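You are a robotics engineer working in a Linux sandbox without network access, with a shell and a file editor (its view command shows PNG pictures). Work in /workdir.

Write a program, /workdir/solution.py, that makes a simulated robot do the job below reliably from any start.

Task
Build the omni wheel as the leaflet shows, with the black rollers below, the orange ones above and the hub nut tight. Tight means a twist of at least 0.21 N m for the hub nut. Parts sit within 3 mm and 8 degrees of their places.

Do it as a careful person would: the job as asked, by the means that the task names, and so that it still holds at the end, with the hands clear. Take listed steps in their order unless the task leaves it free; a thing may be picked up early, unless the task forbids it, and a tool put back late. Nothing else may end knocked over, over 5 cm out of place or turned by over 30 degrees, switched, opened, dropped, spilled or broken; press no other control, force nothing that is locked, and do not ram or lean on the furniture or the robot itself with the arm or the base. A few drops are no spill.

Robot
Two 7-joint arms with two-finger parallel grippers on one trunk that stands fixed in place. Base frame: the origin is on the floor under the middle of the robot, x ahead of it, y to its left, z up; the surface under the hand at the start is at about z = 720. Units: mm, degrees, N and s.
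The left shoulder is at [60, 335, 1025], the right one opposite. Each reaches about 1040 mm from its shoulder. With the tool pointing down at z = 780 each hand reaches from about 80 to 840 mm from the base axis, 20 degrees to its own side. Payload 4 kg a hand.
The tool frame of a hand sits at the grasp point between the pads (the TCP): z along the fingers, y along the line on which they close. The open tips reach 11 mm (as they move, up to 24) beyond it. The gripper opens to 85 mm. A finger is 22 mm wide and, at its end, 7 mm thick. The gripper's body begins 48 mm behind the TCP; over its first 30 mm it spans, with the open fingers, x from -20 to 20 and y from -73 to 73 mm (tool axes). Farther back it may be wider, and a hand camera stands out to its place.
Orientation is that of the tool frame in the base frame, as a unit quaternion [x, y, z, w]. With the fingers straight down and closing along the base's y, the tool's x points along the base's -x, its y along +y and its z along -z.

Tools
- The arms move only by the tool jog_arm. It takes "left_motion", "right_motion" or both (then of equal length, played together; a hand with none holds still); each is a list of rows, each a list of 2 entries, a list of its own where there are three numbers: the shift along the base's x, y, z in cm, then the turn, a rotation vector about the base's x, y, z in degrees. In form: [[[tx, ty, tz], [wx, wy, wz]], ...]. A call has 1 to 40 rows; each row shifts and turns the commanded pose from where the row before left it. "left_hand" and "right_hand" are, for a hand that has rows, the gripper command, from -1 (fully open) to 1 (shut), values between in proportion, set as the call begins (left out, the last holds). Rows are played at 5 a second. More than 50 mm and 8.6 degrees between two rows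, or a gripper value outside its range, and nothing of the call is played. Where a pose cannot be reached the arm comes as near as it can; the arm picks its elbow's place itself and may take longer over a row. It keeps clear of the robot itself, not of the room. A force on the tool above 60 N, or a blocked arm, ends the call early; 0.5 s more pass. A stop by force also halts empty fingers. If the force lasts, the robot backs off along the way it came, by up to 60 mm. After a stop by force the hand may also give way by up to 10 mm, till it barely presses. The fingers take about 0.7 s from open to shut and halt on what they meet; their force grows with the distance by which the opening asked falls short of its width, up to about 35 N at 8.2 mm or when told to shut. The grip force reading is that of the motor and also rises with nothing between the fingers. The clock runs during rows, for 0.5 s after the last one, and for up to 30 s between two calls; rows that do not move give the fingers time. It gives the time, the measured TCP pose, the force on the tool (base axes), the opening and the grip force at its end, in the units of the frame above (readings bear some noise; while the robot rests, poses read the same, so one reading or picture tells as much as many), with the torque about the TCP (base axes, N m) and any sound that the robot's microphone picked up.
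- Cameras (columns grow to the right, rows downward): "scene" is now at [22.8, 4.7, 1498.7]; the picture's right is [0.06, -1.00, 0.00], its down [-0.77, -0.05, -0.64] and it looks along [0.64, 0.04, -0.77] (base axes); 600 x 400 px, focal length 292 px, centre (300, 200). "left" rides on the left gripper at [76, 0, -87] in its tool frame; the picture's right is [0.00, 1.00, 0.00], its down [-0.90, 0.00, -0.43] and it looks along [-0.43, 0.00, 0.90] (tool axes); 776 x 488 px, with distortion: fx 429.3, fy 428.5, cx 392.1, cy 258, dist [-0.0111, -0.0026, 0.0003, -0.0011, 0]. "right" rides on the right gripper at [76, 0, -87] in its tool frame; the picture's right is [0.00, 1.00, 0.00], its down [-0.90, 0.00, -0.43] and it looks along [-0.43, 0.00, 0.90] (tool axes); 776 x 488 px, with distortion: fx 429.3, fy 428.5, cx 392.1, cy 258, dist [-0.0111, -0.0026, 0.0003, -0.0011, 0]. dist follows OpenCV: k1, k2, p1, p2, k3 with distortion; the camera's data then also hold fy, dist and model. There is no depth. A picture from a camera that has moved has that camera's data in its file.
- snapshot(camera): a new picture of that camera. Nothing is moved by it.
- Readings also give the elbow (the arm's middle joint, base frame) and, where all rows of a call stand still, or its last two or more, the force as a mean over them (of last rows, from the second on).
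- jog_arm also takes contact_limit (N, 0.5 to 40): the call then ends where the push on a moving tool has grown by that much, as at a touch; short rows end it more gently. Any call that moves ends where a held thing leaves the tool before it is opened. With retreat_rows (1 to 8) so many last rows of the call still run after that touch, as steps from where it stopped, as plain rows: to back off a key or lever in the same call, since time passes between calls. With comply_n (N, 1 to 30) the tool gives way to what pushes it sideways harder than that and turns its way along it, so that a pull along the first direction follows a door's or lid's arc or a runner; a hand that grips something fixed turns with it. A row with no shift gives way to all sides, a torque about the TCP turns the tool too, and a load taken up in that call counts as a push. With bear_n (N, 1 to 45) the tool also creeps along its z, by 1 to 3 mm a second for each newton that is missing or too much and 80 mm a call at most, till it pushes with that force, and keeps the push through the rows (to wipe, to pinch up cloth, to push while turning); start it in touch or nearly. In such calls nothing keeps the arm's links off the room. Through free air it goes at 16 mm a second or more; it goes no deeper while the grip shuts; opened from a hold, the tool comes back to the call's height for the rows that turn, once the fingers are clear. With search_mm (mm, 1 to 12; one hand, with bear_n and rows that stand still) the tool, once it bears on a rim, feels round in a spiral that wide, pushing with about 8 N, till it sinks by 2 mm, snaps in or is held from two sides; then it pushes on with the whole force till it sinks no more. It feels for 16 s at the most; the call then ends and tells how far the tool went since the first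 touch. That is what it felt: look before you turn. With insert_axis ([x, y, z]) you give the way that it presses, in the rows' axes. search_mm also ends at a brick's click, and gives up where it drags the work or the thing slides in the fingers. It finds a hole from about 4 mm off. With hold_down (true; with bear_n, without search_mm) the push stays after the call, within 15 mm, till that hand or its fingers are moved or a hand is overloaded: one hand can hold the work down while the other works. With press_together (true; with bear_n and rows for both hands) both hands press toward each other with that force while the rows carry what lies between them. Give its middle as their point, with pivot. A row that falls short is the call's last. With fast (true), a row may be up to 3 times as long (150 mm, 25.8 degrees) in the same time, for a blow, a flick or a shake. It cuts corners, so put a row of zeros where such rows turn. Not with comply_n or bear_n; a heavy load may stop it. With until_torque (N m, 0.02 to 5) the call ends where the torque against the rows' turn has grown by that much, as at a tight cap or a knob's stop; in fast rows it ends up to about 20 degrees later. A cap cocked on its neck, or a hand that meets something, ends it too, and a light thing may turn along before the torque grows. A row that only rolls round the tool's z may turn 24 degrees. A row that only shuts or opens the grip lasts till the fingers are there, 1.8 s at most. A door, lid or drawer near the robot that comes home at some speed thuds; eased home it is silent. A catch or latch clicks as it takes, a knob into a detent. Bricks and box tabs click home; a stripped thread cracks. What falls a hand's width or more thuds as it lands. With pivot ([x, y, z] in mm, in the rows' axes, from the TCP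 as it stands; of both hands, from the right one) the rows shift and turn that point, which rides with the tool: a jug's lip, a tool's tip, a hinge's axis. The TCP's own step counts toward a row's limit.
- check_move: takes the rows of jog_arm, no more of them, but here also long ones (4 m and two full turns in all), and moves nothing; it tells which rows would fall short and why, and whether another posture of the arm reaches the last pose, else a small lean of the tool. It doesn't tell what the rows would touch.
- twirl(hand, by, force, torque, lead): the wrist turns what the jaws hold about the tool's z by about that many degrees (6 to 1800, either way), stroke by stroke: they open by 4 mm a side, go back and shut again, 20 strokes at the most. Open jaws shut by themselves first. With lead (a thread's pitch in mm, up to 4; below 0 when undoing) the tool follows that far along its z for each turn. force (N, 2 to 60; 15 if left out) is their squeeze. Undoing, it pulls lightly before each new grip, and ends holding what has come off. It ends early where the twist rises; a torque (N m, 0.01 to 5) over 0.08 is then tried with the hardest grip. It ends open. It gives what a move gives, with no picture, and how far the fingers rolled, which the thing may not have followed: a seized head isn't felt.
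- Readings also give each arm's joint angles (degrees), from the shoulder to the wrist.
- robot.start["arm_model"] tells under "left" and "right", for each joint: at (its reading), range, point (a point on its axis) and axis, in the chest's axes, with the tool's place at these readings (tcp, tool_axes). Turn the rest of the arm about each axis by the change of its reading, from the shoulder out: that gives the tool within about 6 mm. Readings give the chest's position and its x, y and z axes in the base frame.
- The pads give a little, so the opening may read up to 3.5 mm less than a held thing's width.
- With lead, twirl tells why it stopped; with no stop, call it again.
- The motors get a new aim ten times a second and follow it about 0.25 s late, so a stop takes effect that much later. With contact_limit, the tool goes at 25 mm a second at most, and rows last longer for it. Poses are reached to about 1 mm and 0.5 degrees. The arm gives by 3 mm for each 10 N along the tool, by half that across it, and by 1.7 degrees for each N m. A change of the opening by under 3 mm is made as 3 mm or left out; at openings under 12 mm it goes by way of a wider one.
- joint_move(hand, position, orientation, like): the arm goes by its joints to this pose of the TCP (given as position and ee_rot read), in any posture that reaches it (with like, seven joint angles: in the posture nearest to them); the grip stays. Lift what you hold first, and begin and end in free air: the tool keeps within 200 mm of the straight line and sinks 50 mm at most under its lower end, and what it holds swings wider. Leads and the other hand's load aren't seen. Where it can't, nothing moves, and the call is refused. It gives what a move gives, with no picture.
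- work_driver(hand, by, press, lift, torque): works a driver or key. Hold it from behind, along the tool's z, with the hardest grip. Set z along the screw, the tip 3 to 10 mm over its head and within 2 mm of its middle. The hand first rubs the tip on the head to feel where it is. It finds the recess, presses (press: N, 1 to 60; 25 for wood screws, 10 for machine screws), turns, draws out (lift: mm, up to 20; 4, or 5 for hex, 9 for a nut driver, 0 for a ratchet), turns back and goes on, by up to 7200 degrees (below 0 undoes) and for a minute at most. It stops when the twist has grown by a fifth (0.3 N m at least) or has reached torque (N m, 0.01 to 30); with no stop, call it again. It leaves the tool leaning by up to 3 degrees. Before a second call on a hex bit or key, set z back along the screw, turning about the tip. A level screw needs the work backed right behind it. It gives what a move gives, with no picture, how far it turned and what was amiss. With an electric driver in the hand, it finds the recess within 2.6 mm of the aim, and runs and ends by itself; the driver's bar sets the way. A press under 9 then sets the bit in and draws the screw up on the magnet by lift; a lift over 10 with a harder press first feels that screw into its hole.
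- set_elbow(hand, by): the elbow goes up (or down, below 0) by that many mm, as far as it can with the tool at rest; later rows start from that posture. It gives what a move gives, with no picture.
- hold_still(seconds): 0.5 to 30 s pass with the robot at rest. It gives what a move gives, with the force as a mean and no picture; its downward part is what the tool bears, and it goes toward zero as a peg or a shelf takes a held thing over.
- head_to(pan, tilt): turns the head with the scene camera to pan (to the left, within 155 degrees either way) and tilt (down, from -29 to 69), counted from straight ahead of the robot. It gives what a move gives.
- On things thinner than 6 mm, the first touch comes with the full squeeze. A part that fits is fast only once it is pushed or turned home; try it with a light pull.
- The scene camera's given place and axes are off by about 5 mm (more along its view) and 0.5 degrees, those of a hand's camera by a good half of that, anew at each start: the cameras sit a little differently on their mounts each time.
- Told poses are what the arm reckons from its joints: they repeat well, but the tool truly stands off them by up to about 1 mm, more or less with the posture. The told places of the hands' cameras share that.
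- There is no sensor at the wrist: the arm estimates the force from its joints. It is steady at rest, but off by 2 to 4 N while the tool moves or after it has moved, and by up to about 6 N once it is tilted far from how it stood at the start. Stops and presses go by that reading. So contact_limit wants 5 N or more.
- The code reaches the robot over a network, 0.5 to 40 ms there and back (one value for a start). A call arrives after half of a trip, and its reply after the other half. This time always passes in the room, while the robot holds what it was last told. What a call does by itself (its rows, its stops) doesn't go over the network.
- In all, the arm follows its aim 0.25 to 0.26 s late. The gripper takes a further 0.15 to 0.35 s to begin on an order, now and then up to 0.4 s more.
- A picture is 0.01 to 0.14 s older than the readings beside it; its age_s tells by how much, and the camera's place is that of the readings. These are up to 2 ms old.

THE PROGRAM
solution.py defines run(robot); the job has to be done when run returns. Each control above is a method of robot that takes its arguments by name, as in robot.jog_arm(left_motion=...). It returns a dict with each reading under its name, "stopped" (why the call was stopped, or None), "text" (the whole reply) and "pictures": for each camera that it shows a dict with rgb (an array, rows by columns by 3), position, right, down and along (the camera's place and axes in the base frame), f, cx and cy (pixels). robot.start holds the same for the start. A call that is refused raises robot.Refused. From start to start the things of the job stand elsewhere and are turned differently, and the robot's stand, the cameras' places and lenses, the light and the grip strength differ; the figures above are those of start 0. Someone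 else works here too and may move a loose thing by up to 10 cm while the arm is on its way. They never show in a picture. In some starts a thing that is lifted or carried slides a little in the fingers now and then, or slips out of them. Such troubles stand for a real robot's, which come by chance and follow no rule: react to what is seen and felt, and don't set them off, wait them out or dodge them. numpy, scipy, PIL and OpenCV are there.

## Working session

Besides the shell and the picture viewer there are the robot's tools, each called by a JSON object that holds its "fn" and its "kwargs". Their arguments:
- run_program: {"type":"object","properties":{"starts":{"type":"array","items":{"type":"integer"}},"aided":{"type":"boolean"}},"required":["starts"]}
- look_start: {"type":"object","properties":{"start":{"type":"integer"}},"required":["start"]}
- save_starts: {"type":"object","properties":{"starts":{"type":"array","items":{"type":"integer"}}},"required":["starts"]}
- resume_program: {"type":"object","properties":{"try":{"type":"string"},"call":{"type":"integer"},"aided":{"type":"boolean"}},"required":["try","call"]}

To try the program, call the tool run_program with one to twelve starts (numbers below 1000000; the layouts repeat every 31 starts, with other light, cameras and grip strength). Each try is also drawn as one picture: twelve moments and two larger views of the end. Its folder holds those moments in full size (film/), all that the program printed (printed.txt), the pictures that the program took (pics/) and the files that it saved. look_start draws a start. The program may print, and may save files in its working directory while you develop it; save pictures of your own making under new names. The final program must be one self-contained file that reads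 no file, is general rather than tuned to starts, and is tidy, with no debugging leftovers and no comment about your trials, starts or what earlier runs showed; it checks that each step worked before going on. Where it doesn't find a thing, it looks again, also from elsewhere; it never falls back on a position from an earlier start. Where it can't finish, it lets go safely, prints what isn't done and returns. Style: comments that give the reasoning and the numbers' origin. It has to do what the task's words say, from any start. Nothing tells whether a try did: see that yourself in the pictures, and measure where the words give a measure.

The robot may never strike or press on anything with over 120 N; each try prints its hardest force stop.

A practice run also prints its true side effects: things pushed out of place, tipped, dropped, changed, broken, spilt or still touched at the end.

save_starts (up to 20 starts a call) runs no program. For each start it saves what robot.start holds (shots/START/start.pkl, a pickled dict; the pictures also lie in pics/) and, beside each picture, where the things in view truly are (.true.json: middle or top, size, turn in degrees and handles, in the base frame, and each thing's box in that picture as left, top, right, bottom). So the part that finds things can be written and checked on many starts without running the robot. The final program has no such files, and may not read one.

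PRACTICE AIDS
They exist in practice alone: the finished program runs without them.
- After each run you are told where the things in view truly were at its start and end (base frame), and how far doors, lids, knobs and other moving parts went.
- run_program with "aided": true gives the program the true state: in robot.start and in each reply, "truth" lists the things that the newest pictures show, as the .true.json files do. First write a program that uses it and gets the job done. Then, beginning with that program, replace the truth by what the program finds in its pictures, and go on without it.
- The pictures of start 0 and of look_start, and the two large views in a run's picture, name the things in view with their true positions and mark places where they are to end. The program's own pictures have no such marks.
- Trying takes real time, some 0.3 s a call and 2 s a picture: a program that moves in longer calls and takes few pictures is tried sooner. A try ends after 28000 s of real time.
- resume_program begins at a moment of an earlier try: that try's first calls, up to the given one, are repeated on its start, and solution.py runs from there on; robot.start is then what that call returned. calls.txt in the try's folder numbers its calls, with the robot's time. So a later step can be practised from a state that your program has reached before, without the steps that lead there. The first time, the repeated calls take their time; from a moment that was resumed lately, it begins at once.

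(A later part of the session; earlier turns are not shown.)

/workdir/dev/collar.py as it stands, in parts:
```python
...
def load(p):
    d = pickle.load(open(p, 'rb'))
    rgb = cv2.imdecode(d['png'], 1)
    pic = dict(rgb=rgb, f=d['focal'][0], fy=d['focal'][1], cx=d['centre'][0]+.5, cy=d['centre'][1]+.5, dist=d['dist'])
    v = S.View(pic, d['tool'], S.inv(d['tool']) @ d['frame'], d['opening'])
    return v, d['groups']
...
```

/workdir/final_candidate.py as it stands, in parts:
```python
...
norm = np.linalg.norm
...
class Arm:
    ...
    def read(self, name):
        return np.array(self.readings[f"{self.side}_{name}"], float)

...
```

View /workdir/runs/049_start26/film.png

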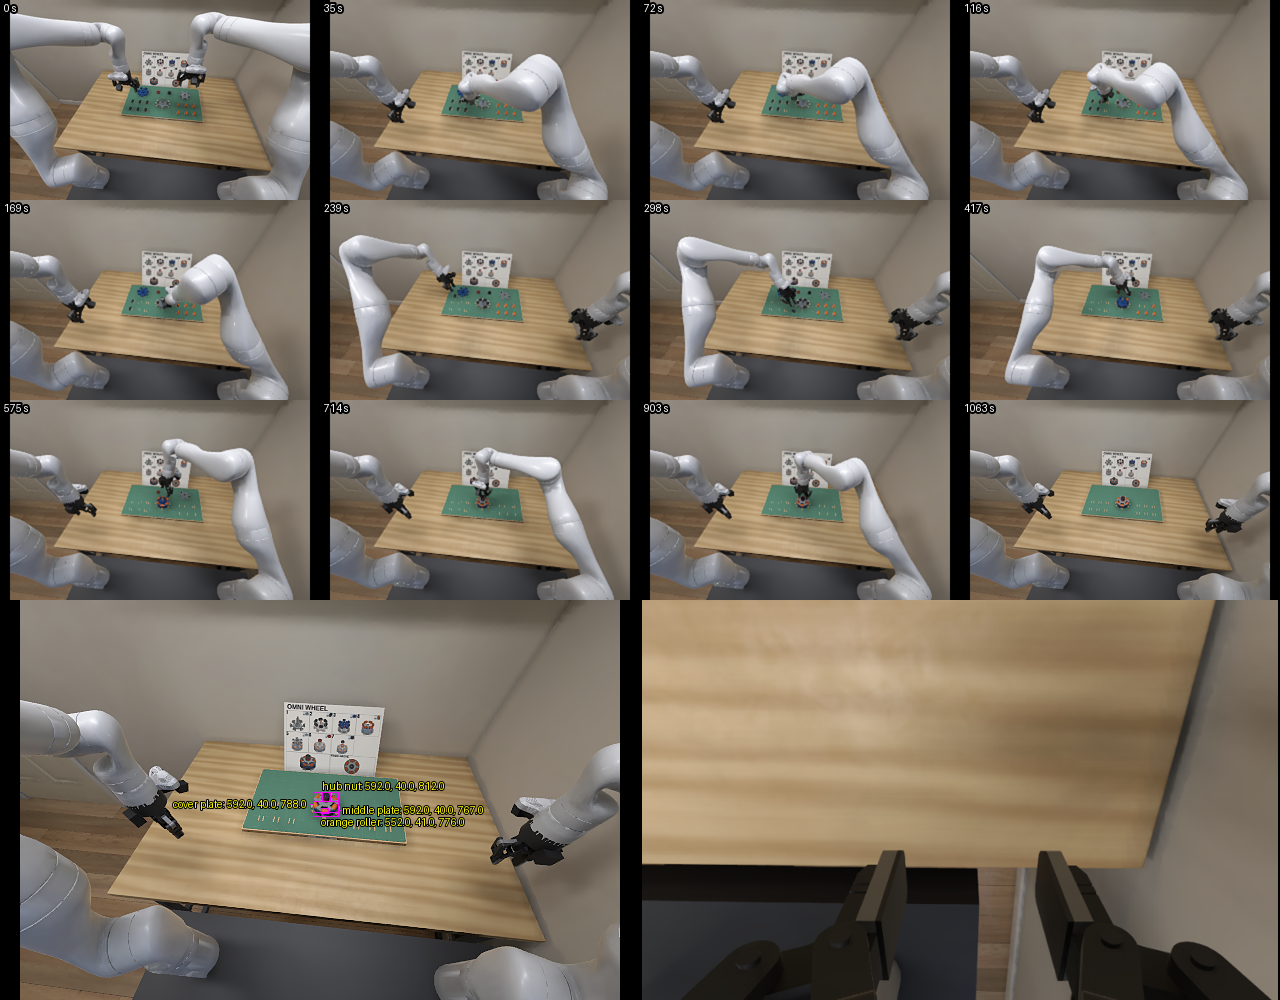

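```bash
cd /workdir; cmp solution.py final_candidate.py && echo same; ls runs/049_start26 runs/049_start26/film; ls runs/049_start26/pics | tail -6; tail -22 runs/049_start26/calls.txt | cut -c1-260
```

```text
same
runs/049_start26:
calls.txt
film
film.png
pics
printed.txt
solution.py

runs/049_start26/film:
00_0s.png
01_35s.png
02_72s.png
03_116s.png
04_169s.png
05_239s.png
06_298s.png
07_417s.png
08_575s.png
09_714s.png
10_903s.png
11_1063s.png
467_right.json
467_right.png
471_right.json
471_right.png
474_right.json
474_right.png
401 776.6 s snapshot
402 778.5 s jog_arm
403 839.3 s twirl
404 839.3 s snapshot
405 841.1 s jog_arm
406 902.6 s twirl
407 902.6 s snapshot
408 904.4 s jog_arm
409 962.4 s twirl
410 962.5 s snapshot
411 964.4 s jog_arm
412 1001.7 s twirl
413 1001.7 s snapshot
414 1003.5 s jog_arm
415 1038.2 s twirl
416 1038.2 s snapshot
417 1040.0 s jog_arm
418 1054.9 s twirl
419 1054.9 s snapshot
420 1056.9 s jog_arm
421 1060.2 s jog_arm
422 1062.7 s jog_arm
```

```bash
cd /workdir; python3 - <<'E'
import glob,json,re,cv2,numpy as np
wheel={20:(642,40),21:(642,-10),22:(642,40),23:(642,-110),24:(642,90),25:(592,-60),26:(592,40),27:(592,-60),28:(642,-10),29:(642,-10)}
def crop(f,c,half=75,size=300):
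    d=json.load(open(f[:-4]+'.json')); p=np.array(c)-d['position']
    z=p@d['along']; u=d['cx']+d['f']*(p@d['right'])/z; v=d['cy']+d['f']*(p@d['down'])/z
    r=d['f']*half/z; s=size/(2*r)
    return cv2.warpAffine(cv2.imread(f),np.array([[s,0,size/2-s*u],[0,s,size/2-s*v]]),(size,size),flags=cv2.INTER_CUBIC),z,d
def blue(im):
    b,g,r=[im[...,i].astype(float) for i in range(3)]; return ((b>1.5*r)&(b>1.15*g)&(b>50)).mean()
tiles=[]
for s,(x,y) in wheel.items():
    fs=sorted((f for f in glob.glob(f'runs/049_start{s}/pics/*.png') if 'scene' not in f),key=lambda f:int(f.split('/')[-1].split('_')[0]))
    near=[]
    for f in fs:
        im,z,d=crop(f,(x,y,765))
        p=np.array((x,y,765))-d['position']; off=np.degrees(np.arccos(z/np.linalg.norm(p)))
        if 180<z<300 and off<14: near.append((f,im))
    black=[(f,im) for i,(f,im) in enumerate(near) if all(blue(j[90:210,90:210])<0.05 for _,j in near[:i+1])][-1]
    last=(fs[-1],crop(fs[-1],(x,y,785))[0])
    for f,im in (black,near[-1],last):
        cv2.putText(im,f"{s} {f.split('/')[-1]}",(3,14),0,0.5,(0,255,255),1); tiles.append(im)
cv2.imwrite('/tmp/end.png',np.vstack([np.hstack(tiles[i:i+6]) for i in range(0,30,6)]))
for s in wheel:
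    t=[(float(m[1]),m[2]) for m in re.finditer(r'\d+ ([\d.]+) s (\w+)',open(f'runs/049_start{s}/calls.txt').read())]
    print(s,'twirl durations',[round(t[i][0]-t[i-1][0]) for i in range(1,len(t)) if t[i][1]=='twirl'],'joint_moves',sum(c=='joint_move' for _,c in t))
E
```

```text
20 twirl durations [60, 60, 63, 16, 16] joint_moves 0
21 twirl durations [63, 62, 62, 13, 12] joint_moves 0
22 twirl durations [60, 62, 62, 14, 13] joint_moves 0
23 twirl durations [61, 61, 62, 16, 15] joint_moves 0
24 twirl durations [51, 61, 62, 31, 47, 45, 40] joint_moves 1
25 twirl durations [52, 61, 62, 13, 12] joint_moves 0
26 twirl durations [51, 61, 62, 58, 37, 35, 15] joint_moves 0
27 twirl durations [61, 61, 61, 13, 12] joint_moves 0
28 twirl durations [60, 60, 61, 13, 15] joint_moves 0
29 twirl durations [61, 62, 61, 13, 14] joint_moves 0<stdin>:16: RuntimeWarning: invalid value encountered in arccos
```

View /tmp/end.png

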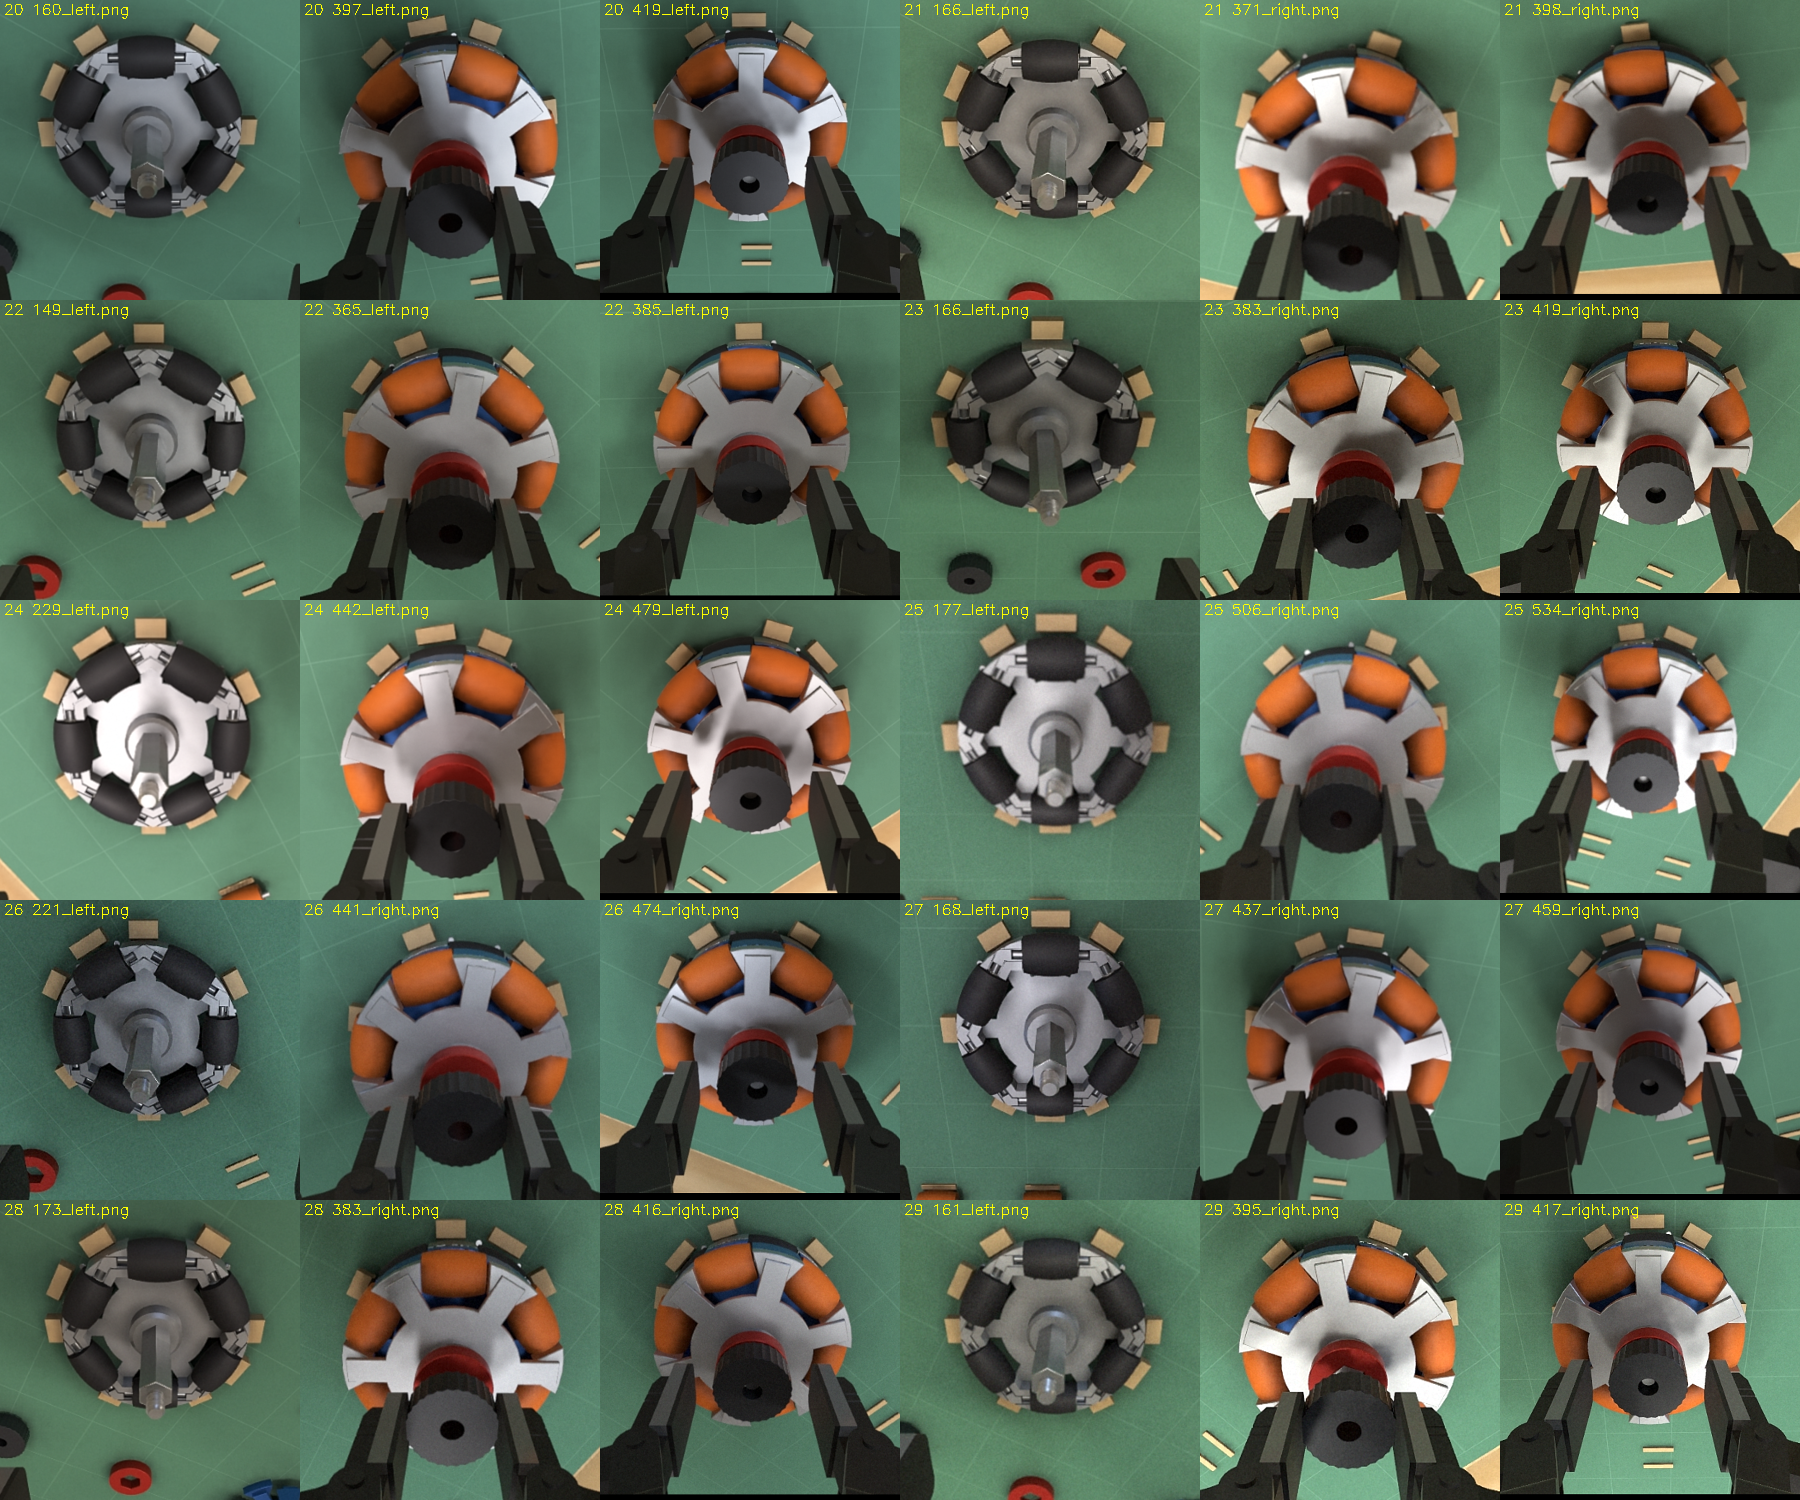

